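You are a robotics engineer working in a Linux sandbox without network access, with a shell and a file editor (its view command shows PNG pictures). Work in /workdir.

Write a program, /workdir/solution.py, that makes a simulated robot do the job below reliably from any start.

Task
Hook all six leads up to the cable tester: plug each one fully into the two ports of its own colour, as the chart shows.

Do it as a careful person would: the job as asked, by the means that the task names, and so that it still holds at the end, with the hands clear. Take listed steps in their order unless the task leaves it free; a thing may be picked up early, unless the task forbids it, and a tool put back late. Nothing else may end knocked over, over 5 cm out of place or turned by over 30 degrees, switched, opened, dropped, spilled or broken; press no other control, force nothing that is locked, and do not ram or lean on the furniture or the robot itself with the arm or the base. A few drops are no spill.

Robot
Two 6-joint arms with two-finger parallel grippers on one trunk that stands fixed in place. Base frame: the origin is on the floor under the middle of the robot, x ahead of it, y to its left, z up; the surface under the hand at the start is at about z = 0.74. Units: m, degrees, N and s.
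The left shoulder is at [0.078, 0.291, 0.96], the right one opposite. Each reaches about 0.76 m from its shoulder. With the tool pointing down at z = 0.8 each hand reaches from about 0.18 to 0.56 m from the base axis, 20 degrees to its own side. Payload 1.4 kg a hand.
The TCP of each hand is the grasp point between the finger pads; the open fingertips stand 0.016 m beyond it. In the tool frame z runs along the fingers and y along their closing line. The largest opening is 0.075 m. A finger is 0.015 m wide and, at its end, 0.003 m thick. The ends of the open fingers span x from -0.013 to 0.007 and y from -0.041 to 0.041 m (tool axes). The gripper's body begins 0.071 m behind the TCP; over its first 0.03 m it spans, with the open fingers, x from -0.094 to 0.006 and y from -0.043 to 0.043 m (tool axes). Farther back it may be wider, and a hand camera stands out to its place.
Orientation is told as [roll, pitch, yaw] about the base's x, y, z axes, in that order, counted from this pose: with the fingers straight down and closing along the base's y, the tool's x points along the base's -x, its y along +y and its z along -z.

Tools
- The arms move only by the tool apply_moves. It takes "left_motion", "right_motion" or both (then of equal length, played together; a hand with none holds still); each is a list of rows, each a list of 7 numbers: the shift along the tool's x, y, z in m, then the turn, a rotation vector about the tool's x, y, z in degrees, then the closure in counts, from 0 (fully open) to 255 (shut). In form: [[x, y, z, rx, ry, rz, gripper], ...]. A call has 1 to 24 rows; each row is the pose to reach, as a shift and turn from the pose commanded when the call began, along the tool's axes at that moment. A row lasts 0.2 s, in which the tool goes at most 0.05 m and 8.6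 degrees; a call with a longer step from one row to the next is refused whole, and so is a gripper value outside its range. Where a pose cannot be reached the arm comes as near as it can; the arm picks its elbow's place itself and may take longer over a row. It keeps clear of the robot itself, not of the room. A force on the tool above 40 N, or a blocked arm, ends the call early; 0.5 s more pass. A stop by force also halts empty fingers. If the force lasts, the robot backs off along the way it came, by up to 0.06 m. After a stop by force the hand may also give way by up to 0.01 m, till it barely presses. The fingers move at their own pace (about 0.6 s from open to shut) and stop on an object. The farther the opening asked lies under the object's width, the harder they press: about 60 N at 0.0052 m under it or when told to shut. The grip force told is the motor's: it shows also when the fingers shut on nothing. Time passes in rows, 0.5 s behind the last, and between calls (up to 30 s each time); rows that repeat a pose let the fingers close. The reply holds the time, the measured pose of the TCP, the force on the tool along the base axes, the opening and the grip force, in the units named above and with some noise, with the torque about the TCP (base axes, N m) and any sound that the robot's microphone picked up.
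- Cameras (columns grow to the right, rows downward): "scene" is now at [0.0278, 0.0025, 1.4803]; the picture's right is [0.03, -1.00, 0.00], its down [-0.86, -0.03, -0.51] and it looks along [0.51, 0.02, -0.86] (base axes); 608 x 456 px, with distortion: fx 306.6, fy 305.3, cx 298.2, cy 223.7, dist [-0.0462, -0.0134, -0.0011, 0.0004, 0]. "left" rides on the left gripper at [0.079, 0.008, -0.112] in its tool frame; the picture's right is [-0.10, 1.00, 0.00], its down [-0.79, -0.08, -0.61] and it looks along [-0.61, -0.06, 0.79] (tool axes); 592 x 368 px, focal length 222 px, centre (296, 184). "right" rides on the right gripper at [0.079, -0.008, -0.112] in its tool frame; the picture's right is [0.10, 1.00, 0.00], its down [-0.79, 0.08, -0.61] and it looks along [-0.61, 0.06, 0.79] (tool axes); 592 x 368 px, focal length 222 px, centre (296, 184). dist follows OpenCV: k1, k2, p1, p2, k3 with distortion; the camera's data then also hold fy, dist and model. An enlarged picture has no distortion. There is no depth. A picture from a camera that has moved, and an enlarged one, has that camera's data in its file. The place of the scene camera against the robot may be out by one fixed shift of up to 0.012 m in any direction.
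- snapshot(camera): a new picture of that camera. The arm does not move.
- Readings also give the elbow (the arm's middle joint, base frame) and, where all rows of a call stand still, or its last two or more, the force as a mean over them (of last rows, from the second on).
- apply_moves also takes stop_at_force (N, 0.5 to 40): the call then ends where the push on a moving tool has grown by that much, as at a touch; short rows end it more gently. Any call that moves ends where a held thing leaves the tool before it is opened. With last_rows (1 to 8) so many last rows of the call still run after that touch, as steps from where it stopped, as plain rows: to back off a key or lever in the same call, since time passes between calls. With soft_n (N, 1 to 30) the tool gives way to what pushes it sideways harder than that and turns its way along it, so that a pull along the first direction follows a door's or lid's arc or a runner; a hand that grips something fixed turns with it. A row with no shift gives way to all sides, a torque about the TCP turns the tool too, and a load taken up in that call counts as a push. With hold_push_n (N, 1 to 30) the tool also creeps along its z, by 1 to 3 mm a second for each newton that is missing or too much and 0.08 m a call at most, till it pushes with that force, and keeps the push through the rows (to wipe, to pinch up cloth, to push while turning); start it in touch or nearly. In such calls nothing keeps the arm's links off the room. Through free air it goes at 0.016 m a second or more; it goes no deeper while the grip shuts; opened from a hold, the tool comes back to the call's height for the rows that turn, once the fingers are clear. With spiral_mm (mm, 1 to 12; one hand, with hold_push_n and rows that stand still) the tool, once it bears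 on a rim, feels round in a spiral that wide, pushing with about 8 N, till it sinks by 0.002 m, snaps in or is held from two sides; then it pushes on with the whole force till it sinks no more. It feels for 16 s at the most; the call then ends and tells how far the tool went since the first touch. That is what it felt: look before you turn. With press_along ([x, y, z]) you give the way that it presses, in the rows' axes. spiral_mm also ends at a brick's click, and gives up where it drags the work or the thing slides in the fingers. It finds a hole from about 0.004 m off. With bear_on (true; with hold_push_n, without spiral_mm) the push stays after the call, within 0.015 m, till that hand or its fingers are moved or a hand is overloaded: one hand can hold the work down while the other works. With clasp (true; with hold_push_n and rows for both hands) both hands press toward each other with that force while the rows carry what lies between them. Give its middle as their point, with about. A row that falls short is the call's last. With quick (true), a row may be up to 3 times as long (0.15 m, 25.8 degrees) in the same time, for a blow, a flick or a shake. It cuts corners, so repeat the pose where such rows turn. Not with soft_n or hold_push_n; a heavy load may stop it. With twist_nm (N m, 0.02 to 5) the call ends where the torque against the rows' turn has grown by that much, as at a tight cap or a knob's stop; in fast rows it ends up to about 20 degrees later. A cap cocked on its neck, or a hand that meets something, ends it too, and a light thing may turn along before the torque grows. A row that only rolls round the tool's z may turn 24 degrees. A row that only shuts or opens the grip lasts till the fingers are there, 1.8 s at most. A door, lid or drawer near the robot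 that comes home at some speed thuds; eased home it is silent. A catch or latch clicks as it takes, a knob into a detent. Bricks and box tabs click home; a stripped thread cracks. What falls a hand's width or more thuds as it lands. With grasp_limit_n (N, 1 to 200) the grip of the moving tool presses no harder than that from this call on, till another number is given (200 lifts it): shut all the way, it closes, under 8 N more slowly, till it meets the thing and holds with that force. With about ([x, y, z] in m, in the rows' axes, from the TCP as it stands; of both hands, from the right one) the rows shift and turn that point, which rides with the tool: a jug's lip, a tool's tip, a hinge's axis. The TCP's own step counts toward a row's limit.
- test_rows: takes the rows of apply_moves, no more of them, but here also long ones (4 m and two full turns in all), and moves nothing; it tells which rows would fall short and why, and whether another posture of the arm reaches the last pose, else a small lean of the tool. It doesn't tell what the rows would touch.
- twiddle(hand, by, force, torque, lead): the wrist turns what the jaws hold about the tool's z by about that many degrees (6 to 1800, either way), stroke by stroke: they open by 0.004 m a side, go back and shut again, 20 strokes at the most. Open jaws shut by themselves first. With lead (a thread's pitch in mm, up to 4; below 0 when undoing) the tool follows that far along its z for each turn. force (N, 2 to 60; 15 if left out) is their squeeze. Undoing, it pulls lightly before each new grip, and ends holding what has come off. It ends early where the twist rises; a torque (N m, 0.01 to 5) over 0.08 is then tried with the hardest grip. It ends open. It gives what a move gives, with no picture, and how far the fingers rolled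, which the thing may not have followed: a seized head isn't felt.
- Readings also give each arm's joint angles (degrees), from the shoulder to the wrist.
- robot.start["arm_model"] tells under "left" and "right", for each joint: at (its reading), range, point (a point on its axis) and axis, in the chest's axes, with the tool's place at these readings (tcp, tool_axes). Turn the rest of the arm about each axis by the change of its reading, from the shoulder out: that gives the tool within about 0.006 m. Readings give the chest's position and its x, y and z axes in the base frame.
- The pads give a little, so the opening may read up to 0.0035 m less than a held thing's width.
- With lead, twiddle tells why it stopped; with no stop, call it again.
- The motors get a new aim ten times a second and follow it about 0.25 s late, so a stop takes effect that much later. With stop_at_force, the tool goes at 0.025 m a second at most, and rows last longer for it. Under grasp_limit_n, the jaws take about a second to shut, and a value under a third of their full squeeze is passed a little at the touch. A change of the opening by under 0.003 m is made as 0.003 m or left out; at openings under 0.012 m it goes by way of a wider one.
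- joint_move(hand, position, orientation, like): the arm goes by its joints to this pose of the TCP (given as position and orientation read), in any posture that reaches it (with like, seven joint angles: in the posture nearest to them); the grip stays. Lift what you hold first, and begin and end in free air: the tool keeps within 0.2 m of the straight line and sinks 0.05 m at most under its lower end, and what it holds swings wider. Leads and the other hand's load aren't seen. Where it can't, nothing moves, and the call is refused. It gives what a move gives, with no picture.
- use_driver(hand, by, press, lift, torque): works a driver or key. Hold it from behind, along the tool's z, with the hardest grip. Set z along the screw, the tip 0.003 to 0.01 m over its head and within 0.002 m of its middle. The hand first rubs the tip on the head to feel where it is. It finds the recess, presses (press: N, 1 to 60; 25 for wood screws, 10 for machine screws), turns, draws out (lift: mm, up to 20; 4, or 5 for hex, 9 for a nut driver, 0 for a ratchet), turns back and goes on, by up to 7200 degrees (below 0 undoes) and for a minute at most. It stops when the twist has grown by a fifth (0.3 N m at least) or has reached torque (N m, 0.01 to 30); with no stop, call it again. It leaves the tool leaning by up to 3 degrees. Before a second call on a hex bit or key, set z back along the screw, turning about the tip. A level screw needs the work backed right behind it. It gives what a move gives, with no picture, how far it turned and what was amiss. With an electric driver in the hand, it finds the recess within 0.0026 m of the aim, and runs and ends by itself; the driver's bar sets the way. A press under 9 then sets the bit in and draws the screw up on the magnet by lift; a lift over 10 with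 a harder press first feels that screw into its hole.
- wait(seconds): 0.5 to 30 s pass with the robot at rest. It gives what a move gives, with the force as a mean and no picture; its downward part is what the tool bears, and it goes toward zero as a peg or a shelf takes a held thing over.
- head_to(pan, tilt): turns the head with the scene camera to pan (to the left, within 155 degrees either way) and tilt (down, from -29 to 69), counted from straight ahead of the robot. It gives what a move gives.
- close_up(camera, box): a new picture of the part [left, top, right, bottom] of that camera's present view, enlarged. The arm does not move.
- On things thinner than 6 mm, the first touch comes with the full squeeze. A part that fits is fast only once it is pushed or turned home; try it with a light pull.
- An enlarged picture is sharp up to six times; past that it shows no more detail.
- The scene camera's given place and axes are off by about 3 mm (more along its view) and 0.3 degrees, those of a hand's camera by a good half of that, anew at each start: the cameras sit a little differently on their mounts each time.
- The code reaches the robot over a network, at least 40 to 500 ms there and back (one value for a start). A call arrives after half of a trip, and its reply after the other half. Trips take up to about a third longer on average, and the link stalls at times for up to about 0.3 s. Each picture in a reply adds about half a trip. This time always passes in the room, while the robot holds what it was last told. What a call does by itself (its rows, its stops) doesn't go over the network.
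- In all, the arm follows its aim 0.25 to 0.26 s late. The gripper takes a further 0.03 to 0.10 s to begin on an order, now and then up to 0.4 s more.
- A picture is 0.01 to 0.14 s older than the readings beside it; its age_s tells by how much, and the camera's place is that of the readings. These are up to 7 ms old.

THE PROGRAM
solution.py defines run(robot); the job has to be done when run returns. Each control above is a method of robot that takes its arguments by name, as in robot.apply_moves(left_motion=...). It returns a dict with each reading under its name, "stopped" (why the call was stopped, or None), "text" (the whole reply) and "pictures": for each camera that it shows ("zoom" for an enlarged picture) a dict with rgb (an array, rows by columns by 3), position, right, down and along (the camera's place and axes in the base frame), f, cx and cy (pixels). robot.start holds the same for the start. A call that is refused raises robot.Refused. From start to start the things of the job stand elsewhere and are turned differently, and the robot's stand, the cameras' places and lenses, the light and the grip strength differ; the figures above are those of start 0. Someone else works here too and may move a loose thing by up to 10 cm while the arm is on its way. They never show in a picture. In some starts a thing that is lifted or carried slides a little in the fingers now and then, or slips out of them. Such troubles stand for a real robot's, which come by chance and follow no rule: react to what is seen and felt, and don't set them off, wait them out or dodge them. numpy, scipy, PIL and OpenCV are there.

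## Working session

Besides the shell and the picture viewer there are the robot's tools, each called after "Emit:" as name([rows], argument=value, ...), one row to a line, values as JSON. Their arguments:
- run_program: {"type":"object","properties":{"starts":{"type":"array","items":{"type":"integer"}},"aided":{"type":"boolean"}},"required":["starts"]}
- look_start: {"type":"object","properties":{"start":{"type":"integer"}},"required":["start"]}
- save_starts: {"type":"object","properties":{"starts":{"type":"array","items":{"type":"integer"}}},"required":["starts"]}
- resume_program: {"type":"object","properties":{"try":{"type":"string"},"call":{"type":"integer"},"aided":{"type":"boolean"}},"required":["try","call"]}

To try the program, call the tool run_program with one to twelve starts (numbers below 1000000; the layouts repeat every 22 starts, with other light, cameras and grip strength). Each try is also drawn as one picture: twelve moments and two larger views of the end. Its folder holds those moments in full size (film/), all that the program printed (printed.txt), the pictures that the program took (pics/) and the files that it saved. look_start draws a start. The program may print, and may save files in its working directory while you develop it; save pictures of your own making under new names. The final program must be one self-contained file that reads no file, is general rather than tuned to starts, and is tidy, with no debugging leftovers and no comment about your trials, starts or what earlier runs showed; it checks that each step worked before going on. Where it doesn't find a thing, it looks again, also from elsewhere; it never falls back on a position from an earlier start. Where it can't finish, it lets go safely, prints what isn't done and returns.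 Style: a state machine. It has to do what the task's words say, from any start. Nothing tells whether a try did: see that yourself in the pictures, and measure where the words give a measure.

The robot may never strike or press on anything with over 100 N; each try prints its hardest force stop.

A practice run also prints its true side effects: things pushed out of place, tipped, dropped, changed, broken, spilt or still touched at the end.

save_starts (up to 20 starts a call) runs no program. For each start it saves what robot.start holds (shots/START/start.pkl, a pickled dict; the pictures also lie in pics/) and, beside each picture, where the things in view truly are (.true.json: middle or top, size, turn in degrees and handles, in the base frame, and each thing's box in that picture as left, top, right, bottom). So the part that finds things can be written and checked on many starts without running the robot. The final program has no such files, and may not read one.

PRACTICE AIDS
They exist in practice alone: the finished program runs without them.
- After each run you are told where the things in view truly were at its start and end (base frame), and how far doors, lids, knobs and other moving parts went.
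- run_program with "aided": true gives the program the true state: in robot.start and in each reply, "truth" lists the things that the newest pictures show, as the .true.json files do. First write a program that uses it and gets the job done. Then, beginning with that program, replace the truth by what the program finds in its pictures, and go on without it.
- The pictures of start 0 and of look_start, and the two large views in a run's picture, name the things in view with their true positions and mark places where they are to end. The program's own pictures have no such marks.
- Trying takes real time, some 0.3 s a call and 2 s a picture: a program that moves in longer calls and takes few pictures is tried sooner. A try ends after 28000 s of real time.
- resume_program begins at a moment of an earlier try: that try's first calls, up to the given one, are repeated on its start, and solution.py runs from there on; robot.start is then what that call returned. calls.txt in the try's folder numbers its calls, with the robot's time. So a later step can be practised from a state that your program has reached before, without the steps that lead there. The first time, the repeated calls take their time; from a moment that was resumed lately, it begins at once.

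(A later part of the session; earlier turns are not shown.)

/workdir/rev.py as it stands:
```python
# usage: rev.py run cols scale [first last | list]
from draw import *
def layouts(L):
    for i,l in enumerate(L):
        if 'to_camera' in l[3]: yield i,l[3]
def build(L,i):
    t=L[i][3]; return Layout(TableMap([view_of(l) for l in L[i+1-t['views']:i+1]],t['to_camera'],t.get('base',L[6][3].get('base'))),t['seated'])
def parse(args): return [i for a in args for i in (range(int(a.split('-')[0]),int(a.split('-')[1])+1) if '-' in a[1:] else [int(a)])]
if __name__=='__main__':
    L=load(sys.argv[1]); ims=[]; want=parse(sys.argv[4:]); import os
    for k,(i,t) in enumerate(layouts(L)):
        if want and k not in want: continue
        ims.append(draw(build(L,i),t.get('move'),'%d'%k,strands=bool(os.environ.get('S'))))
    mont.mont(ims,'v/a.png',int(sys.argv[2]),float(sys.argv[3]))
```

View /workdir/v/a.png

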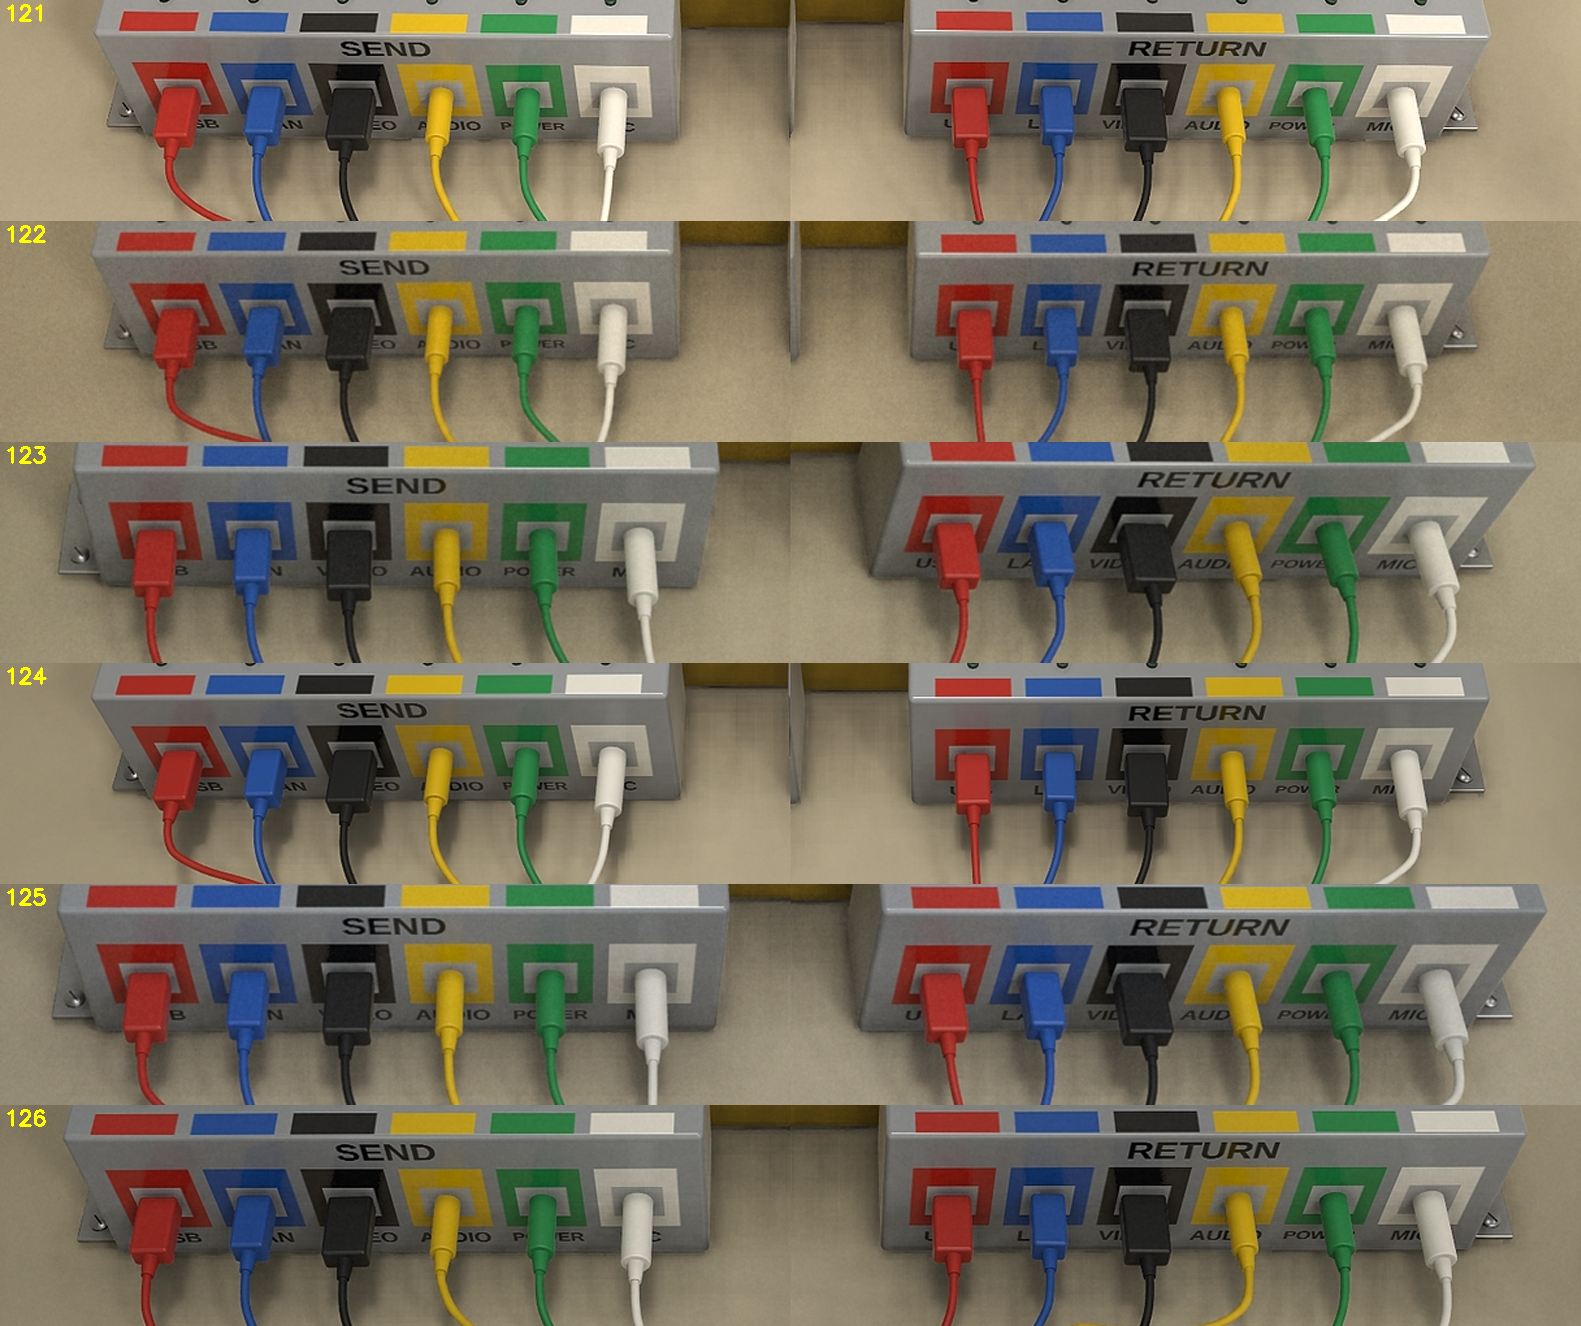

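View /workdir/v/b.png

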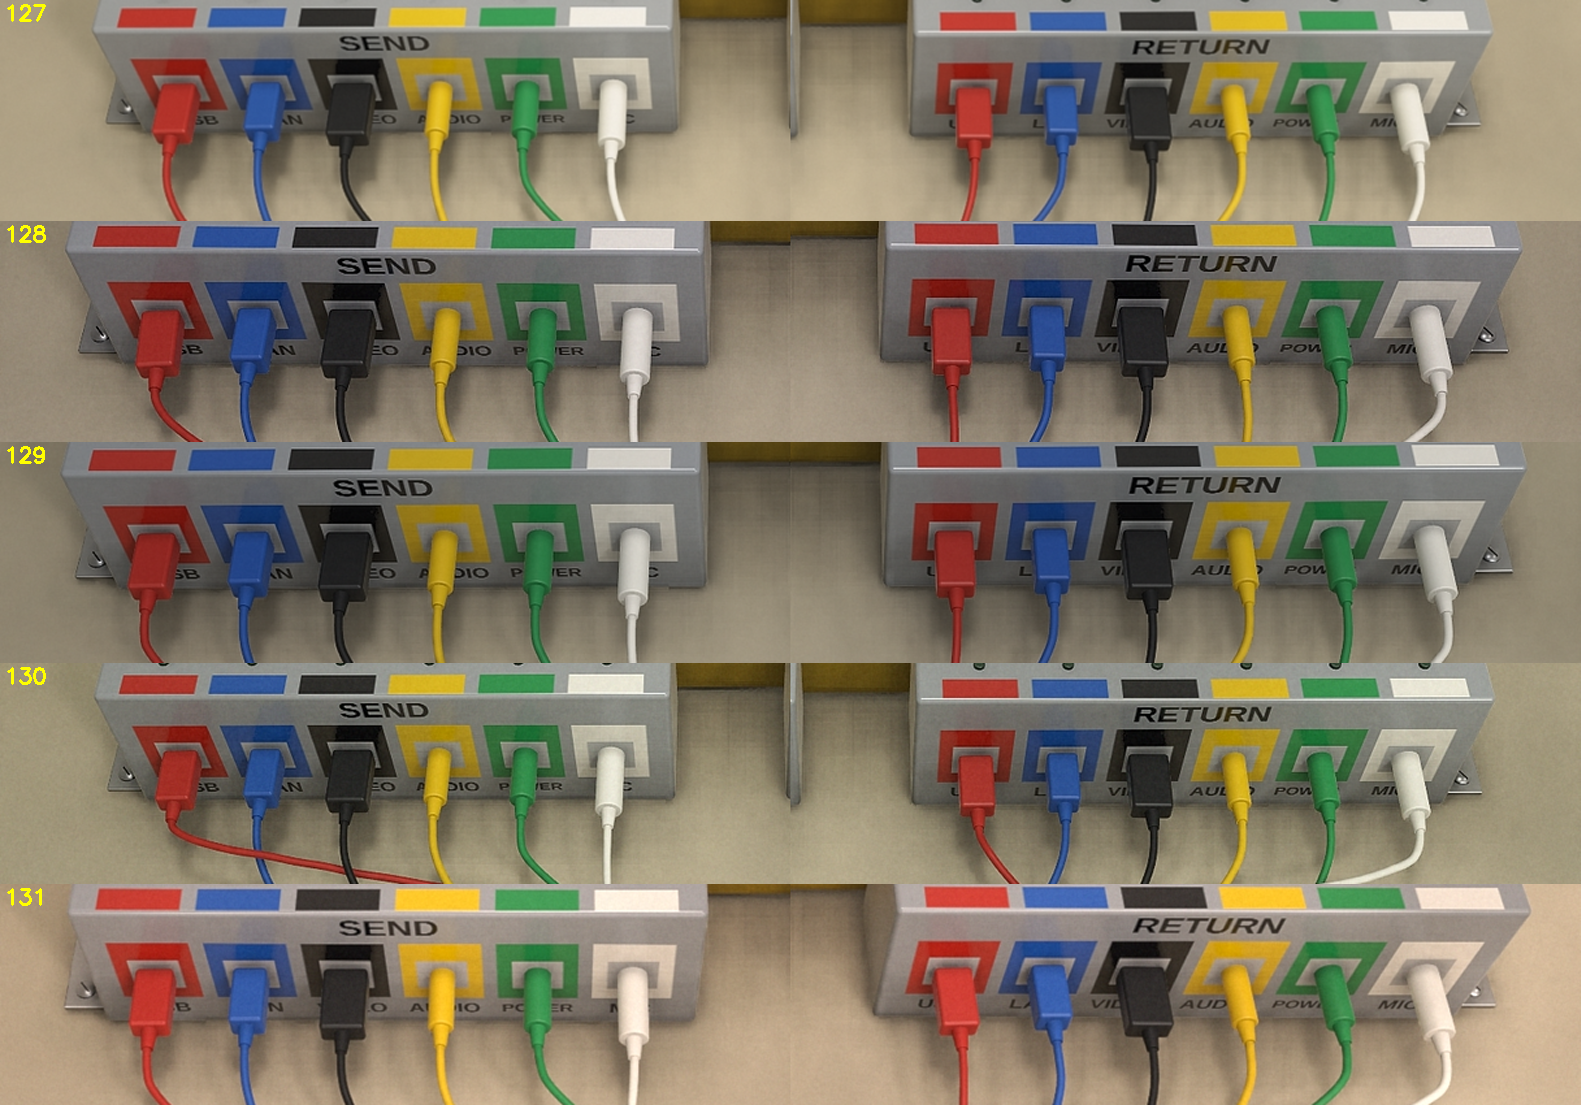

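Emit:
run_program(starts=[132,133,134,135,136,137,138,271,140,141,142])

```text
start 132: the program ran to its end; ended at 1636 s after 1142 calls; force stops 0; side effects: none; picture: runs/036_start132/film.png
truly, at the start (base frame, m): white lead middle [0.341, 0.076, 0.743]; white plug middle [0.49, 0.124, 0.747], turned -81.0 degrees; white plug middle [0.501, 0.073, 0.747], turned -87.0 degrees; yellow lead middle [0.359, 0.368, 0.742]; yellow plug middle [0.507, 0.377, 0.746], turned -97.0 degrees; yellow plug middle [0.501, 0.326, 0.746], turned -97.0 degrees; green lead middle [0.34, -0.122, 0.743]; green plug middle [0.485, -0.103, 0.746], turned -93.0 degrees; green plug middle [0.48, -0.154, 0.746], turned -96.0 degrees; blue lead middle [0.329, 0.268, 0.742]; blue plug middle [0.473, 0.241, 0.747], turned -111.0 degrees; blue plug middle [0.455, 0.192, 0.747], turned -111.0 degrees; red lead middle [0.324, 0.037, 0.743]; red plug middle [0.467, 0.021, 0.746], turned -109.0 degrees; red plug middle [0.457, -0.03, 0.746], turned -104.0 degrees; black lead middle [0.324, -0.186, 0.743]
truly, at the end (base frame, m): white lead middle [0.449, -0.042, 0.763]; white plug middle [0.547, 0.112, 0.782], turned -90.0 degrees; white plug middle [0.547, -0.238, 0.782], turned -90.0 degrees; yellow lead middle [0.431, 0.028, 0.762]; yellow plug middle [0.542, 0.202, 0.782], turned -90.0 degrees; yellow plug middle [0.542, -0.148, 0.782], turned -90.0 degrees; green lead middle [0.434, -0.017, 0.758]; green plug middle [0.54, 0.157, 0.782], turned -90.0 degrees; green plug middle [0.539, -0.192, 0.781], turned -90.0 degrees; blue lead middle [0.436, 0.103, 0.759]; blue plug middle [0.541, 0.292, 0.782], turned -89.0 degrees; blue plug middle [0.541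, -0.057, 0.782], turned -91.0 degrees; red lead middle [0.343, -0.016, 0.756]; red plug middle [0.338, 0.033, 0.749], turned 174.0 degrees; red plug middle [0.538, -0.013, 0.782], turned -91.0 degrees; black lead middle [0.427, 0.064, 0.761]
Not fully plugged in: red SEND

start 133: the program ran to its end; ended at 727 s after 538 calls; force stops 0; side effects: none; picture: runs/036_start133/film.png
truly, at the start (base frame, m): white lead middle [0.277, 0.002, 0.742]; white plug middle [0.426, 0.058, 0.747], turned -79.0 degrees; white plug middle [0.436, 0.007, 0.747], turned -79.0 degrees; yellow lead middle [0.316, 0.4, 0.742]; yellow plug middle [0.461, 0.373, 0.746], turned -111.0 degrees; yellow plug middle [0.443, 0.324, 0.746], turned -111.0 degrees; green lead middle [0.292, -0.233, 0.742]; green plug middle [0.428, -0.179, 0.746], turned -79.0 degrees; green plug middle [0.438, -0.23, 0.746], turned -79.0 degrees; blue lead middle [0.299, 0.272, 0.742]; blue plug middle [0.43, 0.204, 0.747], turned -128.0 degrees; blue plug middle [0.398, 0.163, 0.747], turned -128.0 degrees; red lead middle [0.305, -0.146, 0.742]; red plug middle [0.432, -0.073, 0.746], turned -70.0 degrees; red plug middle [0.449, -0.122, 0.746], turned -70.0 degrees; black lead middle [0.317, -0.409, 0.742]
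truly, at the end (base frame, m): white lead middle [0.38, -0.1, 0.76]; white plug middle [0.497, 0.062, 0.782], turned -90.0 degrees; white plug middle [0.497, -0.288, 0.782], turned -90.0 degrees; yellow lead middle [0.382, -0.022, 0.763]; yellow plug middle [0.492, 0.152, 0.782], turned -90.0 degrees; yellow plug middle [0.492, -0.198, 0.782], turned -90.0 degrees; green lead middle [0.382, -0.069, 0.762]; green plug middle [0.49, 0.107, 0.782], turned -90.0 degrees; green plug middle [0.49, -0.243, 0.782], turned -90.0 degrees; blue lead middle [0.383, 0.069, 0.76]; blue plug middle [0.492, 0.242, 0.782], turned -90.0 degrees; blue plug middle [0.491, -0.108, 0.782], turned -91.0 degrees; red lead middle [0.387, 0.09, 0.76]; red plug middle [0.488, 0.287, 0.782], turned -90.0 degrees; red plug middle [0.488, -0.063, 0.781], turned -89.0 degrees; black lead middle [0.377, 0.023, 0.762]
All six leads are hooked up.

start 134: the program ran to its end; ended at 634 s after 508 calls; force stops 0; side effects: none; picture: runs/036_start134/film.png
truly, at the start (base frame, m): white lead middle [0.286, -0.061, 0.742]; white plug middle [0.441, -0.089, 0.747], turned -110.0 degrees; white plug middle [0.425, -0.137, 0.747], turned -110.0 degrees; yellow lead middle [0.307, 0.224, 0.742]; yellow plug middle [0.454, 0.216, 0.746], turned -103.0 degrees; yellow plug middle [0.442, 0.166, 0.746], turned -103.0 degrees; green lead middle [0.28, -0.347, 0.742]; green plug middle [0.415, -0.291, 0.746], turned -77.0 degrees; green plug middle [0.426, -0.341, 0.746], turned -77.0 degrees; blue lead middle [0.293, 0.03, 0.742]; blue plug middle [0.433, 0.075, 0.747], turned -81.0 degrees; blue plug middle [0.44, 0.024, 0.747], turned -84.0 degrees; red lead middle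 [0.289, -0.221, 0.742]; red plug middle [0.434, -0.197, 0.746], turned -91.0 degrees; red plug middle [0.433, -0.249, 0.746], turned -91.0 degrees; black lead middle [0.305, -0.491, 0.742]
truly, at the end (base frame, m): white lead middle [0.4, -0.231, 0.763]; white plug middle [0.497, -0.087, 0.782], turned -90.0 degrees; white plug middle [0.497, -0.437, 0.782], turned -91.0 degrees; yellow lead middle [0.382, -0.171, 0.762]; yellow plug middle [0.492, 0.002, 0.782], turned -89.0 degrees; yellow plug middle [0.492, -0.347, 0.782], turned -91.0 degrees; green lead middle [0.383, -0.217, 0.759]; green plug middle [0.49, -0.043, 0.782], turned -90.0 degrees; green plug middle [0.49, -0.392, 0.782], turned -90.0 degrees; blue lead middle [0.383, -0.083, 0.758]; blue plug middle [0.491, 0.092, 0.782], turned -90.0 degrees; blue plug middle [0.491, -0.257, 0.782], turned -90.0 degrees; red lead middle [0.392, -0.065, 0.761]; red plug middle [0.488, 0.137, 0.782], turned -89.0 degrees; red plug middle [0.488, -0.212, 0.782], turned -90.0 degrees; black lead middle [0.378, -0.127, 0.762]
All six leads are hooked up.

start 135: the program ran to its end; ended at 880 s after 558 calls; force stops 0; side effects: none; picture: runs/036_start135/film.png
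truly, at the start (base frame, m): white lead middle [0.356, 0.058, 0.742]; white plug middle [0.514, 0.061, 0.747], turned -98.0 degrees; white plug middle [0.507, 0.009, 0.747], turned -98.0 degrees; yellow lead middle [0.354, 0.206, 0.744]; yellow plug middle [0.471, 0.293, 0.746], turned -68.0 degrees; yellow plug middle [0.498, 0.248, 0.746], turned -66.0 degrees; green lead middle [0.287, -0.192, 0.744]; green plug middle [0.428, -0.14, 0.746], turned -76.0 degrees; green plug middle [0.428, -0.192, 0.746], turned -85.0 degrees; blue lead middle [0.344, 0.206, 0.744]; blue plug middle [0.488, 0.179, 0.747], turned -107.0 degrees; blue plug middle [0.47, 0.13, 0.747], turned -108.0 degrees; red lead middle [0.369, -0.069, 0.742]; red plug middle [0.513, -0.044, 0.746], turned -90.0 degrees; red plug middle [0.513, -0.096, 0.746], turned -90.0 degrees; black lead middle [0.319, -0.236, 0.742]
truly, at the end (base frame, m): white lead middle [0.426, -0.109, 0.758]; white plug middle [0.547, 0.062, 0.782], turned -90.0 degrees; white plug middle [0.547, -0.288, 0.782], turned -90.0 degrees; yellow lead middle [0.435, -0.018, 0.761]; yellow plug middle [0.542, 0.152, 0.782], turned -90.0 degrees; yellow plug middle [0.542, -0.198, 0.782], turned -90.0 degrees; green lead middle [0.434, -0.074, 0.759]; green plug middle [0.539, 0.107, 0.781], turned -88.0 degrees; green plug middle [0.539, -0.242, 0.782], turned -91.0 degrees; blue lead middle [0.433, 0.071, 0.76]; blue plug middle [0.541, 0.242, 0.782], turned -89.0 degrees; blue plug middle [0.541, -0.107, 0.782], turned -90.0 degrees; red lead middle [0.43, 0.105, 0.758]; red plug middle [0.538, 0.287, 0.782], turned -89.0 degrees; red plug middle [0.538, -0.062, 0.782], turned -91.0 degrees; black lead middle [0.427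, 0.015, 0.764]
All six leads are hooked up.

start 136: the program ran to its end; ended at 642 s after 478 calls; force stops 0; side effects: none; picture: runs/036_start136/film.png
truly, at the start (base frame, m): white lead middle [0.328, -0.1, 0.742]; white plug middle [0.47, -0.029, 0.747], turned -73.0 degrees; white plug middle [0.485, -0.078, 0.747], turned -73.0 degrees; yellow lead middle [0.305, 0.181, 0.742]; yellow plug middle [0.436, 0.248, 0.746], turned -73.0 degrees; yellow plug middle [0.451, 0.199, 0.746], turned -73.0 degrees; green lead middle [0.31, -0.271, 0.742]; green plug middle [0.454, -0.249, 0.746], turned -92.0 degrees; green plug middle [0.452, -0.301, 0.746], turned -92.0 degrees; blue lead middle [0.354, 0.053, 0.742]; blue plug middle [0.474, 0.138, 0.747], turned -65.0 degrees; blue plug middle [0.496, 0.091, 0.747], turned -65.0 degrees; red lead middle [0.34, -0.177, 0.742]; red plug middle [0.481, -0.134, 0.746], turned -83.0 degrees; red plug middle [0.487, -0.186, 0.746], turned -83.0 degrees; black lead middle [0.291, -0.399, 0.742]
truly, at the end (base frame, m): white lead middle [0.449, -0.183, 0.762]; white plug middle [0.547, -0.038, 0.782], turned -90.0 degrees; white plug middle [0.547, -0.388, 0.782], turned -90.0 degrees; yellow lead middle [0.432, -0.122, 0.763]; yellow plug middle [0.542, 0.052, 0.782], turned -90.0 degrees; yellow plug middle [0.542, -0.298, 0.782], turned -90.0 degrees; green lead middle [0.432, -0.167, 0.759]; green plug middle [0.54, 0.007, 0.782], turned -90.0 degrees; green plug middle [0.539, -0.342, 0.781], turned -91.0 degrees; blue lead middle [0.433, -0.033, 0.758]; blue plug middle [0.541, 0.142, 0.782], turned -89.0 degrees; blue plug middle [0.541, -0.207, 0.782], turned -90.0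 degrees; red lead middle [0.445, -0.017, 0.762]; red plug middle [0.538, 0.187, 0.782], turned -89.0 degrees; red plug middle [0.538, -0.163, 0.781], turned -90.0 degrees; black lead middle [0.427, -0.077, 0.762]
All six leads are hooked up.

start 137: the program ran to its end; ended at 874 s after 622 calls; force stops 0; side effects: none; picture: runs/036_start137/film.png
truly, at the start (base frame, m): white lead middle [0.34, 0.132, 0.743]; white plug middle [0.501, 0.092, 0.747], turned -112.0 degrees; white plug middle [0.464, 0.046, 0.747], turned -107.0 degrees; yellow lead middle [0.322, 0.376, 0.742]; yellow plug middle [0.47, 0.368, 0.746], turned -103.0 degrees; yellow plug middle [0.458, 0.317, 0.746], turned -103.0 degrees; green lead middle [0.364, -0.238, 0.742]; green plug middle [0.5, -0.185, 0.746], turned -79.0 degrees; green plug middle [0.51, -0.236, 0.746], turned -79.0 degrees; blue lead middle [0.339, 0.118, 0.744]; blue plug middle [0.459, 0.201, 0.747], turned -66.0 degrees; blue plug middle [0.482, 0.158, 0.748], turned -60.0 degrees; red lead middle [0.326, -0.089, 0.742]; red plug middle [0.467, -0.05, 0.746], turned -85.0 degrees; red plug middle [0.472, -0.102, 0.746], turned -85.0 degrees; black lead middle [0.323, -0.345, 0.742]
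truly, at the end (base frame, m): white lead middle [0.427, -0.114, 0.758]; white plug middle [0.547, 0.062, 0.782], turned -90.0 degrees; white plug middle [0.547, -0.288, 0.782], turned -90.0 degrees; yellow lead middle [0.432, -0.02, 0.763]; yellow plug middle [0.542, 0.152, 0.782], turned -90.0 degrees; yellow plug middle [0.542, -0.197, 0.782], turned -91.0 degrees; green lead middle [0.436, -0.076, 0.762]; green plug middle [0.54, 0.107, 0.782], turned -89.0 degrees; green plug middle [0.539, -0.243, 0.782], turned -91.0 degrees; blue lead middle [0.434, 0.075, 0.759]; blue plug middle [0.541, 0.242, 0.782], turned -90.0 degrees; blue plug middle [0.541, -0.107, 0.782], turned -90.0 degrees; red lead middle [0.434, 0.102, 0.759]; red plug middle [0.539, 0.287, 0.782], turned -89.0 degrees; red plug middle [0.538, -0.063, 0.782], turned -90.0 degrees; black lead middle [0.428, 0.022, 0.763]
All six leads are hooked up.

start 138: the program ran to its end; ended at 867 s after 702 calls; force stops 0; side effects: none; picture: runs/036_start138/film.png
truly, at the start (base frame, m): white lead middle [0.325, 0.012, 0.744]; white plug middle [0.473, 0.076, 0.747], turned -74.0 degrees; white plug middle [0.479, 0.028, 0.747], turned -79.0 degrees; yellow lead middle [0.285, 0.336, 0.742]; yellow plug middle [0.438, 0.33, 0.746], turned -99.0 degrees; yellow plug middle [0.417, 0.288, 0.746], turned -101.0 degrees; green lead middle [0.355, -0.144, 0.742]; green plug middle [0.497, -0.173, 0.746], turned -112.0 degrees; green plug middle [0.478, -0.221, 0.746], turned -112.0 degrees; blue lead middle [0.347, 0.253, 0.743]; blue plug middle [0.488, 0.244, 0.747], turned -99.0 degrees; blue plug middle [0.487, 0.192, 0.747], turned -109.0 degrees; red lead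 middle [0.307, -0.023, 0.744]; red plug middle [0.45, -0.031, 0.746], turned -97.0 degrees; red plug middle [0.446, -0.076, 0.746], turned -104.0 degrees; black lead middle [0.318, -0.366, 0.742]
truly, at the end (base frame, m): white lead middle [0.445, -0.082, 0.761]; white plug middle [0.547, 0.062, 0.782], turned -90.0 degrees; white plug middle [0.547, -0.288, 0.782], turned -90.0 degrees; yellow lead middle [0.432, -0.022, 0.762]; yellow plug middle [0.542, 0.152, 0.782], turned -89.0 degrees; yellow plug middle [0.542, -0.198, 0.782], turned -90.0 degrees; green lead middle [0.432, -0.067, 0.76]; green plug middle [0.54, 0.107, 0.782], turned -89.0 degrees; green plug middle [0.54, -0.242, 0.782], turned -91.0 degrees; blue lead middle [0.441, 0.05, 0.759]; blue plug middle [0.542, 0.242, 0.782], turned -90.0 degrees; blue plug middle [0.541, -0.108, 0.782], turned -91.0 degrees; red lead middle [0.442, 0.084, 0.762]; red plug middle [0.538, 0.287, 0.782], turned -89.0 degrees; red plug middle [0.538, -0.063, 0.782], turned -89.0 degrees; black lead middle [0.428, 0.021, 0.759]
All six leads are hooked up.

start 271: the program ran to its end; ended at 731 s after 603 calls; force stops 0; side effects: none; picture: runs/036_start271/film.png
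truly, at the start (base frame, m): white lead middle [0.303, 0.037, 0.744]; white plug middle [0.436, 0.122, 0.747], turned -68.0 degrees; white plug middle [0.451, 0.089, 0.747], turned -65.0 degrees; yellow lead middle [0.343, 0.427, 0.742]; yellow plug middle [0.472, 0.355, 0.746], turned -129.0 degrees; yellow plug middle [0.44, 0.315, 0.746], turned -129.0 degrees; green lead middle [0.366, -0.184, 0.744]; green plug middle [0.506, -0.142, 0.746], turned -84.0 degrees; green plug middle [0.51, -0.194, 0.746], turned -84.0 degrees; blue lead middle [0.342, 0.221, 0.742]; blue plug middle [0.487, 0.247, 0.747], turned -90.0 degrees; blue plug middle [0.487, 0.195, 0.747], turned -90.0 degrees; red lead middle [0.317, 0.003, 0.744]; red plug middle [0.466, 0.016, 0.746], turned -92.0 degrees; red plug middle [0.456, -0.034, 0.746], turned -92.0 degrees; black lead middle [0.297, -0.249, 0.744]
truly, at the end (base frame, m): white lead middle [0.433, -0.046, 0.759]; white plug middle [0.547, 0.112, 0.782], turned -90.0 degrees; white plug middle [0.547, -0.238, 0.782], turned -90.0 degrees; yellow lead middle [0.432, 0.036, 0.763]; yellow plug middle [0.542, 0.202, 0.782], turned -90.0 degrees; yellow plug middle [0.542, -0.148, 0.782], turned -91.0 degrees; green lead middle [0.434, -0.023, 0.758]; green plug middle [0.54, 0.157, 0.782], turned -89.0 degrees; green plug middle [0.54, -0.193, 0.782], turned -91.0 degrees; blue lead middle [0.438, 0.13, 0.761]; blue plug middle [0.542, 0.292, 0.782], turned -90.0 degrees; blue plug middle [0.541, -0.057, 0.782], turned -91.0 degrees; red lead middle [0.446, 0.132, 0.763]; red plug middle [0.538, 0.337, 0.782], turned -88.0 degrees; red plug middle [0.538, -0.013, 0.782], turned -90.0 degrees; black lead middle [0.427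, 0.065, 0.762]
All six leads are hooked up.

start 140: the program ran to its end; ended at 960 s after 561 calls; force stops 0; side effects: none; picture: runs/036_start140/film.png
truly, at the start (base frame, m): white lead middle [0.331, 0.014, 0.744]; white plug middle [0.489, -0.007, 0.747], turned -104.0 degrees; white plug middle [0.471, -0.057, 0.747], turned -105.0 degrees; yellow lead middle [0.307, 0.215, 0.742]; yellow plug middle [0.454, 0.23, 0.746], turned -95.0 degrees; yellow plug middle [0.45, 0.178, 0.746], turned -95.0 degrees; green lead middle [0.342, -0.239, 0.742]; green plug middle [0.479, -0.288, 0.746], turned -120.0 degrees; green plug middle [0.453, -0.333, 0.746], turned -120.0 degrees; blue lead middle [0.352, -0.011, 0.743]; blue plug middle [0.45, 0.093, 0.747], turned -60.0 degrees; blue plug middle [0.487, 0.054, 0.747], turned -55.0 degrees; red lead middle [0.31, -0.132, 0.742]; red plug middle [0.457, -0.127, 0.746], turned -98.0 degrees; red plug middle [0.449, -0.178, 0.746], turned -98.0 degrees; black lead middle [0.404, -0.451, 0.742]
truly, at the end (base frame, m): white lead middle [0.428, -0.195, 0.763]; white plug middle [0.547, -0.038, 0.782], turned -90.0 degrees; white plug middle [0.547, -0.388, 0.782], turned -90.0 degrees; yellow lead middle [0.433, -0.115, 0.763]; yellow plug middle [0.542, 0.052, 0.782], turned -90.0 degrees; yellow plug middle [0.542, -0.298, 0.782], turned -90.0 degrees; green lead middle [0.432, -0.167, 0.76]; green plug middle [0.54, 0.007, 0.782], turned -89.0 degrees; green plug middle [0.539, -0.342, 0.782], turned -91.0 degrees; blue lead middle [0.433, -0.031, 0.761]; blue plug middle [0.541, 0.142, 0.782], turned -90.0 degrees; blue plug middle [0.541, -0.207, 0.782], turned -90.0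 degrees; red lead middle [0.43, 0.012, 0.759]; red plug middle [0.538, 0.187, 0.782], turned -89.0 degrees; red plug middle [0.538, -0.162, 0.782], turned -90.0 degrees; black lead middle [0.427, -0.085, 0.763]
All six leads are hooked up.

start 141: the program ran to its end; ended at 718 s after 587 calls; force stops 0; side effects: none; picture: runs/036_start141/film.png
truly, at the start (base frame, m): white lead middle [0.312, 0.049, 0.742]; white plug middle [0.467, 0.08, 0.747], turned -88.0 degrees; white plug middle [0.469, 0.028, 0.747], turned -88.0 degrees; yellow lead middle [0.343, 0.334, 0.743]; yellow plug middle [0.482, 0.383, 0.746], turned -85.0 degrees; yellow plug middle [0.491, 0.333, 0.746], turned -81.0 degrees; green lead middle [0.305, -0.149, 0.742]; green plug middle [0.45, -0.135, 0.746], turned -95.0 degrees; green plug middle [0.445, -0.187, 0.746], turned -95.0 degrees; blue lead middle [0.374, 0.29, 0.744]; blue plug middle [0.499, 0.214, 0.747], turned -130.0 degrees; blue plug middle [0.466, 0.174, 0.747], turned -132.0 degrees; red lead middle [0.33, -0.027, 0.742]; red plug middle [0.476, -0.012, 0.746], turned -94.0 degrees; red plug middle [0.472, -0.064, 0.746], turned -94.0 degrees; black lead middle [0.334, -0.251, 0.742]
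truly, at the end (base frame, m): white lead middle [0.429, -0.101, 0.757]; white plug middle [0.547, 0.062, 0.782], turned -90.0 degrees; white plug middle [0.547, -0.288, 0.782], turned -90.0 degrees; yellow lead middle [0.431, -0.023, 0.763]; yellow plug middle [0.542, 0.152, 0.782], turned -90.0 degrees; yellow plug middle [0.542, -0.198, 0.782], turned -90.0 degrees; green lead middle [0.434, -0.069, 0.761]; green plug middle [0.54, 0.107, 0.782], turned -89.0 degrees; green plug middle [0.54, -0.242, 0.782], turned -91.0 degrees; blue lead middle [0.434, 0.071, 0.76]; blue plug middle [0.542, 0.242, 0.782], turned -90.0 degrees; blue plug middle [0.541, -0.107, 0.782], turned -90.0 degrees; red lead middle [0.439, 0.085, 0.762]; red plug middle [0.538, 0.287, 0.781], turned -90.0 degrees; red plug middle [0.538, -0.062, 0.781], turned -91.0 degrees; black lead middle [0.427, 0.023, 0.763]
All six leads are hooked up.

start 142: the program ran to its end; ended at 854 s after 641 calls; force stops 0; side effects: none; picture: runs/036_start142/film.png
truly, at the start (base frame, m): white lead middle [0.326, -0.037, 0.742]; white plug middle [0.481, -0.074, 0.747], turned -113.0 degrees; white plug middle [0.461, -0.121, 0.747], turned -113.0 degrees; yellow lead middle [0.342, 0.217, 0.742]; yellow plug middle [0.49, 0.228, 0.746], turned -96.0 degrees; yellow plug middle [0.484, 0.176, 0.746], turned -96.0 degrees; green lead middle [0.318, -0.418, 0.745]; green plug middle [0.424, -0.319, 0.747], turned -59.0 degrees; green plug middle [0.452, -0.362, 0.747], turned -60.0 degrees; blue lead middle [0.307, 0.021, 0.744]; blue plug middle [0.446, 0.07, 0.747], turned -81.0 degrees; blue plug middle [0.454, 0.019, 0.747], turned -81.0 degrees; red lead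 middle [0.331, -0.281, 0.744]; red plug middle [0.445, -0.183, 0.746], turned -60.0 degrees; red plug middle [0.464, -0.232, 0.746], turned -64.0 degrees; black lead middle [0.36, -0.397, 0.743]
truly, at the end (base frame, m): white lead middle [0.446, -0.232, 0.762]; white plug middle [0.547, -0.088, 0.782], turned -90.0 degrees; white plug middle [0.547, -0.437, 0.782], turned -90.0 degrees; yellow lead middle [0.433, -0.167, 0.762]; yellow plug middle [0.542, 0.002, 0.782], turned -90.0 degrees; yellow plug middle [0.542, -0.348, 0.782], turned -91.0 degrees; green lead middle [0.432, -0.218, 0.76]; green plug middle [0.539, -0.043, 0.782], turned -89.0 degrees; green plug middle [0.54, -0.393, 0.782], turned -91.0 degrees; blue lead middle [0.433, -0.083, 0.76]; blue plug middle [0.541, 0.092, 0.782], turned -89.0 degrees; blue plug middle [0.541, -0.257, 0.782], turned -91.0 degrees; red lead middle [0.456, -0.079, 0.765]; red plug middle [0.538, 0.137, 0.782], turned -89.0 degrees; red plug middle [0.538, -0.214, 0.781], turned -87.0 degrees; black lead middle [0.428, -0.136, 0.761]
All six leads are hooked up.
```

```bash
cd /workdir && cat t48.py && python3 t48.py runs/036_start132 5 0.53 0-24
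```

```text
# surveys of a run without log: t48.py folder cols scale idx..
import json,glob,sys,cv2,numpy as np,mont
from rev import parse
d=sys.argv[1]; fs=sorted(glob.glob(d+'/pics/*_zoom.json'),key=lambda f:int(f.split('/')[-1].split('_')[0]))
S=[]
for f in fs:
    j=json.load(open(f))
    if j['position'][2]>1.3: S.append((int(f.split('/')[-1].split('_')[0]),j['f'],f[:-5]+'.png'))
fmin=min(s[1] for s in S); W=[s for s in S if s[1]<fmin*1.3]
groups=[]
for s in S:
    if groups and s[0]==groups[-1][-1][0]+1: groups[-1].append(s)
    else: groups.append([s])
G=[g for g in groups if len(g)>=3]
print([(k,g[0][0],len(g)) for k,g in enumerate(G)])
mont.mont([G[k][-2][2] for k in parse(sys.argv[4:])],'v/a.png',int(sys.argv[2]),float(sys.argv[3]))
[(0, 26, 3), (1, 69, 3), (2, 107, 3), (3, 142, 3), (4, 164, 3), (5, 203, 3), (6, 236, 3), (7, 273, 3), (8, 312, 3), (9, 328, 3), (10, 345, 3), (11, 365, 3), (12, 381, 3), (13, 397, 3), (14, 412, 3), (15, 426, 5), (16, 448, 3), (17, 465, 3), (18, 485, 3), (19, 503, 3), (20, 519, 3), (21, 535, 3), (22, 550, 3), (23, 568, 3), (24, 587, 3), (25, 607, 3), (26, 624, 3), (27, 640, 3), (28, 656, 3), (29, 672, 3), (30, 682, 3), (31, 701, 3), (32, 716, 3), (33, 732, 3), (34, 764, 3), (35, 785, 3), (36, 816, 3), (37, 822, 3), (38, 852, 3), (39, 873, 3), (40, 906, 3), (41, 921, 3), (42, 954, 3), (43, 971, 3), (44, 988, 3), (45, 1004, 3), (46, 1020, 3), (47, 1035, 3), (48, 1053, 3), (49, 1068, 3), (50, 1083, 3), (51, 1100, 3), (52, 1118, 3), (53, 1133, 3), (54, 1150, 3), (55, 1166, 3), (56, 1183, 3), (57, 1200, 3)]
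```

View /workdir/v/a.png

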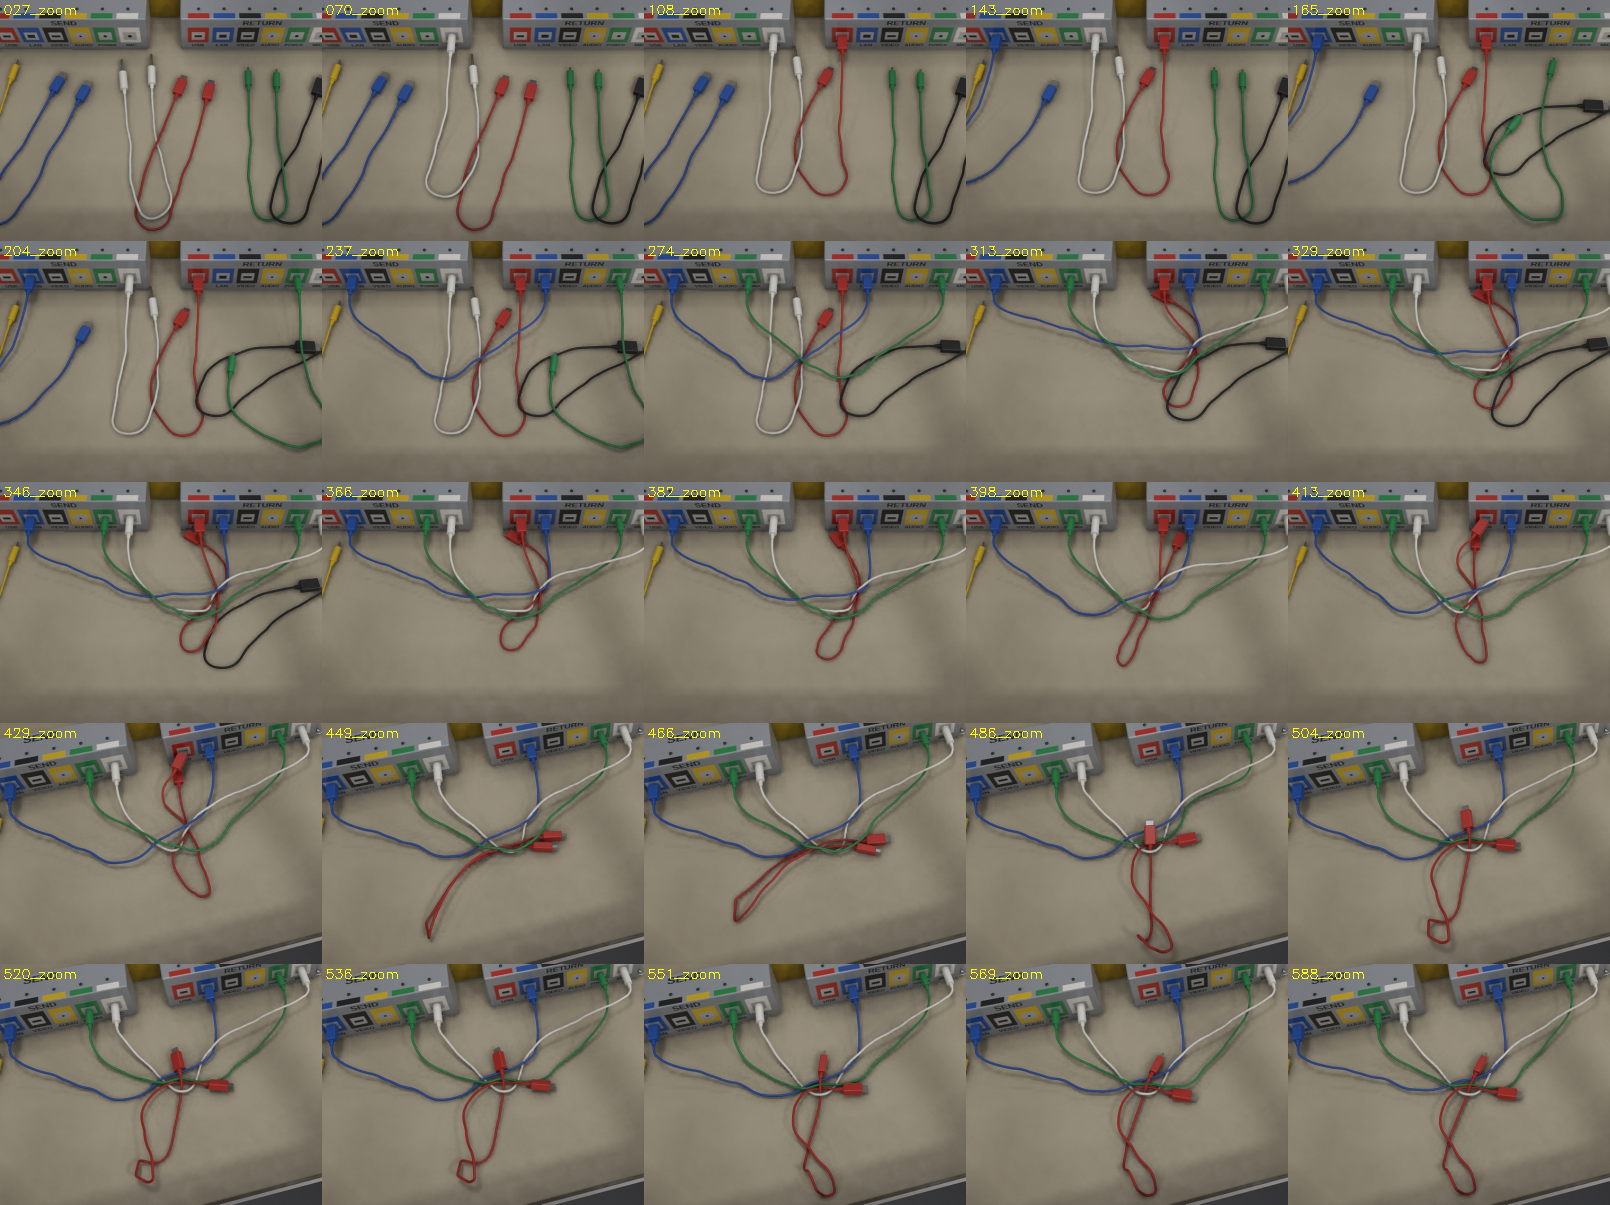

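```bash
cd /workdir && cat src/60_head.py && cat rev.py | head -60 && cat off.py && python3 - <<'E'
import cv2,numpy as np
ims=[cv2.resize(cv2.imread('/workdir/runs/036_start132/pics/%03d_zoom.png'%n)[80:400,190:410],None,fx=2.4,fy=2.4,interpolation=cv2.INTER_CUBIC) for n in (204,237,274)]
cv2.imwrite('/workdir/v/a.png',np.hstack(ims))
E
```

```text
class Head:
    """The scene camera, tied to the world frame by the ports that it sees."""

    def __init__(self, link):
        self.link = link
        self.view = self.fronts = self.base = None

    def find_tester(self, pan, tilt):
        self.link.call("head_to", pan=pan, tilt=tilt)
        view = self.link.snapshot("scene")
        guess = pose([0.55, 0.0, TABLE_HEIGHT])
        for grid in (pose_grid([span(0.2, 0.01), span(0.36, 0.012), 0], [0, 0, span(12, 4)]),
                     pose_grid([span(0.024, 0.003), span(0.015, 0.003), 0], [0, 0, span(5, 0.5)])):
            guess = (guess @ grid)[best_panel_pose(view, inv(view.read) @ guess @ grid)]
        to_camera = inv(view.read) @ guess
        zooms = [self.link.close_up("scene", view.box_around(view.project(apply(to_camera, [0, y, 0.045])), 4.2))
                 for y in BOXES.values()]
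        tester, _, agreeing = fit_edges(zooms, PORT_OUTLINE.find, lambda p: inv(view.read) @ p, guess, guess,
                                        spread(15, [0.4, 0.3, 3]), (12, 7, 4, 2))
        log("tester", show(tester), len(agreeing))
        tag(base=inv(tester))
        if min((agreeing[:, 1] > 0).sum(), (agreeing[:, 1] < 0).sum()) < 120:
            return False
        self.view, self.fronts, self.base = view, dict(zip(BOXES, zooms)), inv(tester)
        return True

    def survey(self, wide=False):
        """Maps the table before the ports from close-ups, or if wide all of it that the map holds."""
        to_camera = inv(self.base @ self.view.read)
        spots = patch([-0.06, -0.26], [-0.42, -0.14, 0.14, 0.42]) if wide else patch([-0.15], [-0.3, 0, 0.3])
        views = [self.link.close_up("scene", self.view.box_around(pixel, self.view.size[0] / self.view.focal[0] * 1.5))
                 for pixel in self.view.project(apply(to_camera, spots))]
        tag(to_camera=to_camera, views=len(views), base=self.base)
        return TableMap(views, to_camera, self.base)

    def plug_gap(self, colour, box):
        """How far a plug stands off its port in the newest look at the tester; infinite if none is there."""
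        outline, port, to_camera = Silhouette(colour), PORTS[colour, box], inv(self.base @ self.view.read)
        top = self.fronts[box].project(apply(to_camera, port + [-0.02, 0, outline.kind.height / 2]))
        view = self.fronts[box].with_grey_shadows(top)
        depths = np.arange(-outline.kind.pin, 3 * MM, 0.5 * MM)
        grid = pose_grid([depths, span(3 * MM, 0.5 * MM), 0], [0, 0, span(9, 1.5)])
        start, score = outline.search(view, to_camera, pose(port), grid)
        for turn in (15, -15) if score < 0.75 else ():
            skewed, better = outline.search(view, to_camera, pose(port, euler(yaw=turn)), grid)
            if better > score + 0.15:
                start, score = skewed, better - 0.15
        if score < 0.38:
            log("   gap", colour, box, np.inf, score)
            return np.inf
        plug = fit_edges([view], outline.find, lambda p: to_camera @ p, start, start,
                         spread([2, 1, 0.05], [0.1, 0.1, 3]), (3, 2))[0]
        log("   gap", colour, box, -plug[0, 3] / MM, score)
        return -plug[0, 3]

    def plug_gaps(self, names):
        """The plugs' gaps, each taken against its mate's, since the measure has a bias for each kind of plug."""
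        gaps = {name: self.plug_gap(*name) for name in names}
        return {(colour, box): gap - min(gaps.get((colour, other_box(box)), MM), MM)
                for (colour, box), gap in gaps.items()}


# usage: rev.py run cols scale [first last | list]
from draw import *
def layouts(L):
    for i,l in enumerate(L):
        if 'to_camera' in l[3]: yield i,l[3]
def build(L,i):
    t=L[i][3]; return Layout(TableMap([view_of(l) for l in L[i+1-t['views']:i+1]],t['to_camera'],t.get('base',L[6][3].get('base'))),t['seated'])
def parse(args): return [i for a in args for i in (range(int(a.split('-')[0]),int(a.split('-')[1])+1) if '-' in a[1:] else [int(a)])]
if __name__=='__main__':
    L=load(sys.argv[1]); ims=[]; want=parse(sys.argv[4:]); import os
    for k,(i,t) in enumerate(layouts(L)):
        if want and k not in want: continue
        ims.append(draw(build(L,i),t.get('move'),'%d'%k,strands=bool(os.environ.get('S'))))
    mont.mont(ims,'v/a.png',int(sys.argv[2]),float(sys.argv[3]))
import glob,pickle,sys,time
for _f in sorted(glob.glob('/workdir/src/*.py')): exec(compile(open(_f).read(),_f,'exec'))
import mont
np.set_printoptions(precision=2,suppress=True,linewidth=220)
def log(*a): print(*a)
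def tag(**k): pass
def pic(p):
    if p['rgb'].ndim<3: p=dict(p,rgb=cv2.imdecode(p['rgb'],1)[:,:,::-1])
    return p
def view_of(l):
    return View(pic(list(l[2]['pictures'].values())[0]))
def folder(n):
    n=str(n).split('_'); return glob.glob('/workdir/runs/%03d_%s'%(int(n[0]),'start'+n[1] if n[1:] else '*'))[0]
def load(n): return pickle.load(open(folder(n)+'/log.pkl','rb'))
def show(d):
    if d.shape==(4,4): return np.r_[d[:3,3]/MM,angles(d)].round(1)
    return np.r_[d[:3]/MM,np.degrees(d[3:])].round(1)
def bgr(v,gamma=1): return np.ascontiguousarray((255*np.clip(v.rgb/255,0,1)**gamma).astype(np.uint8)[:,:,::-1])
```

View /workdir/v/a.png

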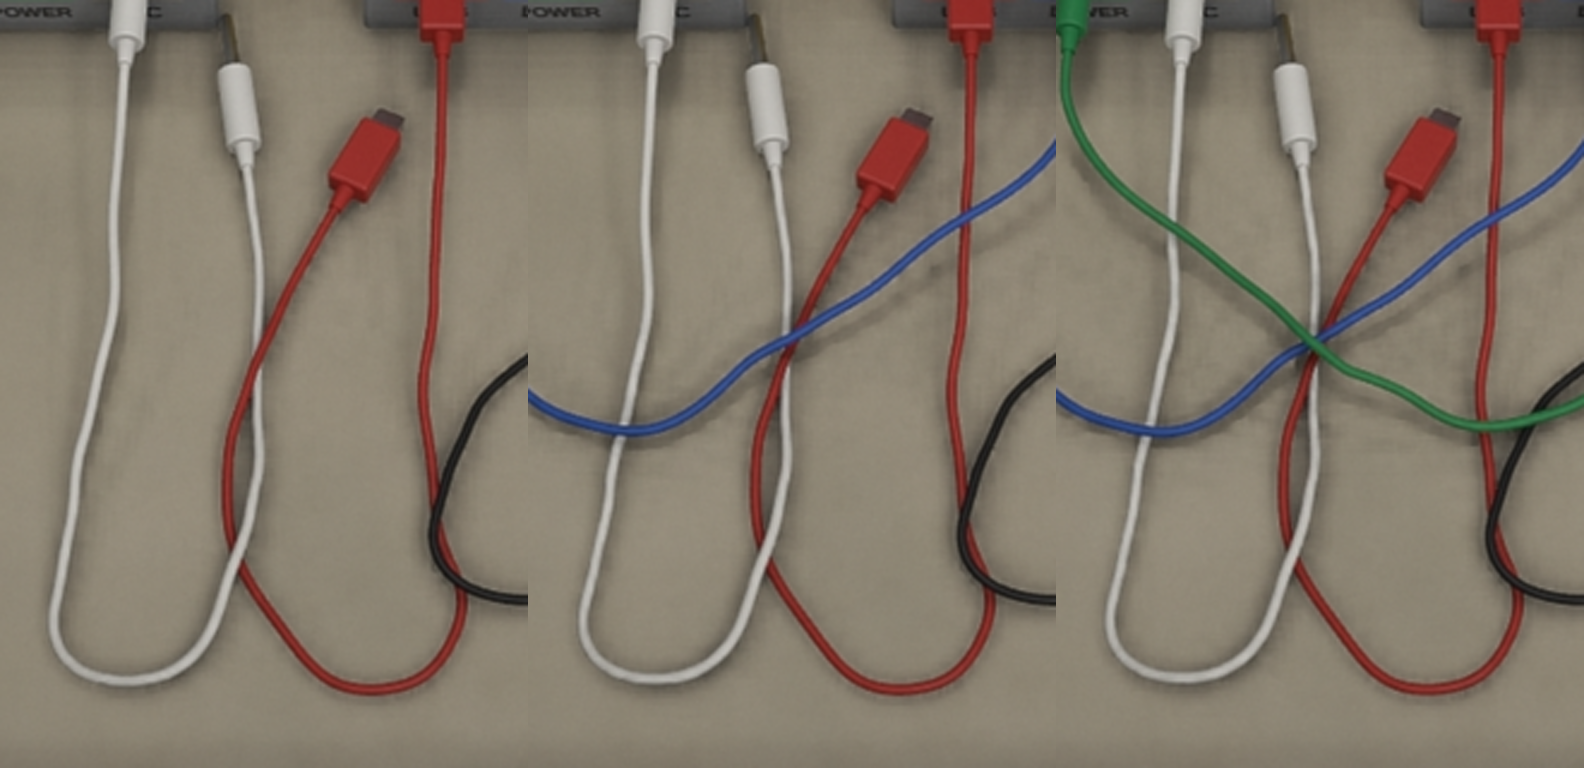

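```bash
cd /workdir && python3 t48.py runs/036_start132 5 0.53 25,27,29,31,33,35,37,39,40,41,42,43,44,45,46,47,49,52,55,57 >/dev/null
```

```text
Traceback (most recent call last):
  File "/workdir/t48.py", line 16, in <module>
    mont.mont([G[k][-2][2] for k in parse(sys.argv[4:])],'v/a.png',int(sys.argv[2]),float(sys.argv[3]))
                                    ~~~~~^^^^^^^^^^^^^^
  File "/workdir/rev.py", line 8, in parse
    def parse(args): return [i for a in args for i in (range(int(a.split('-')[0]),int(a.split('-')[1])+1) if '-' in a[1:] else [int(a)])]
                                                                                                                                ~~~^^^
ValueError: invalid literal for int() with base 10: '25,27,29,31,33,35,37,39,40,41,42,43,44,45,46,47,49,52,55,57'
```

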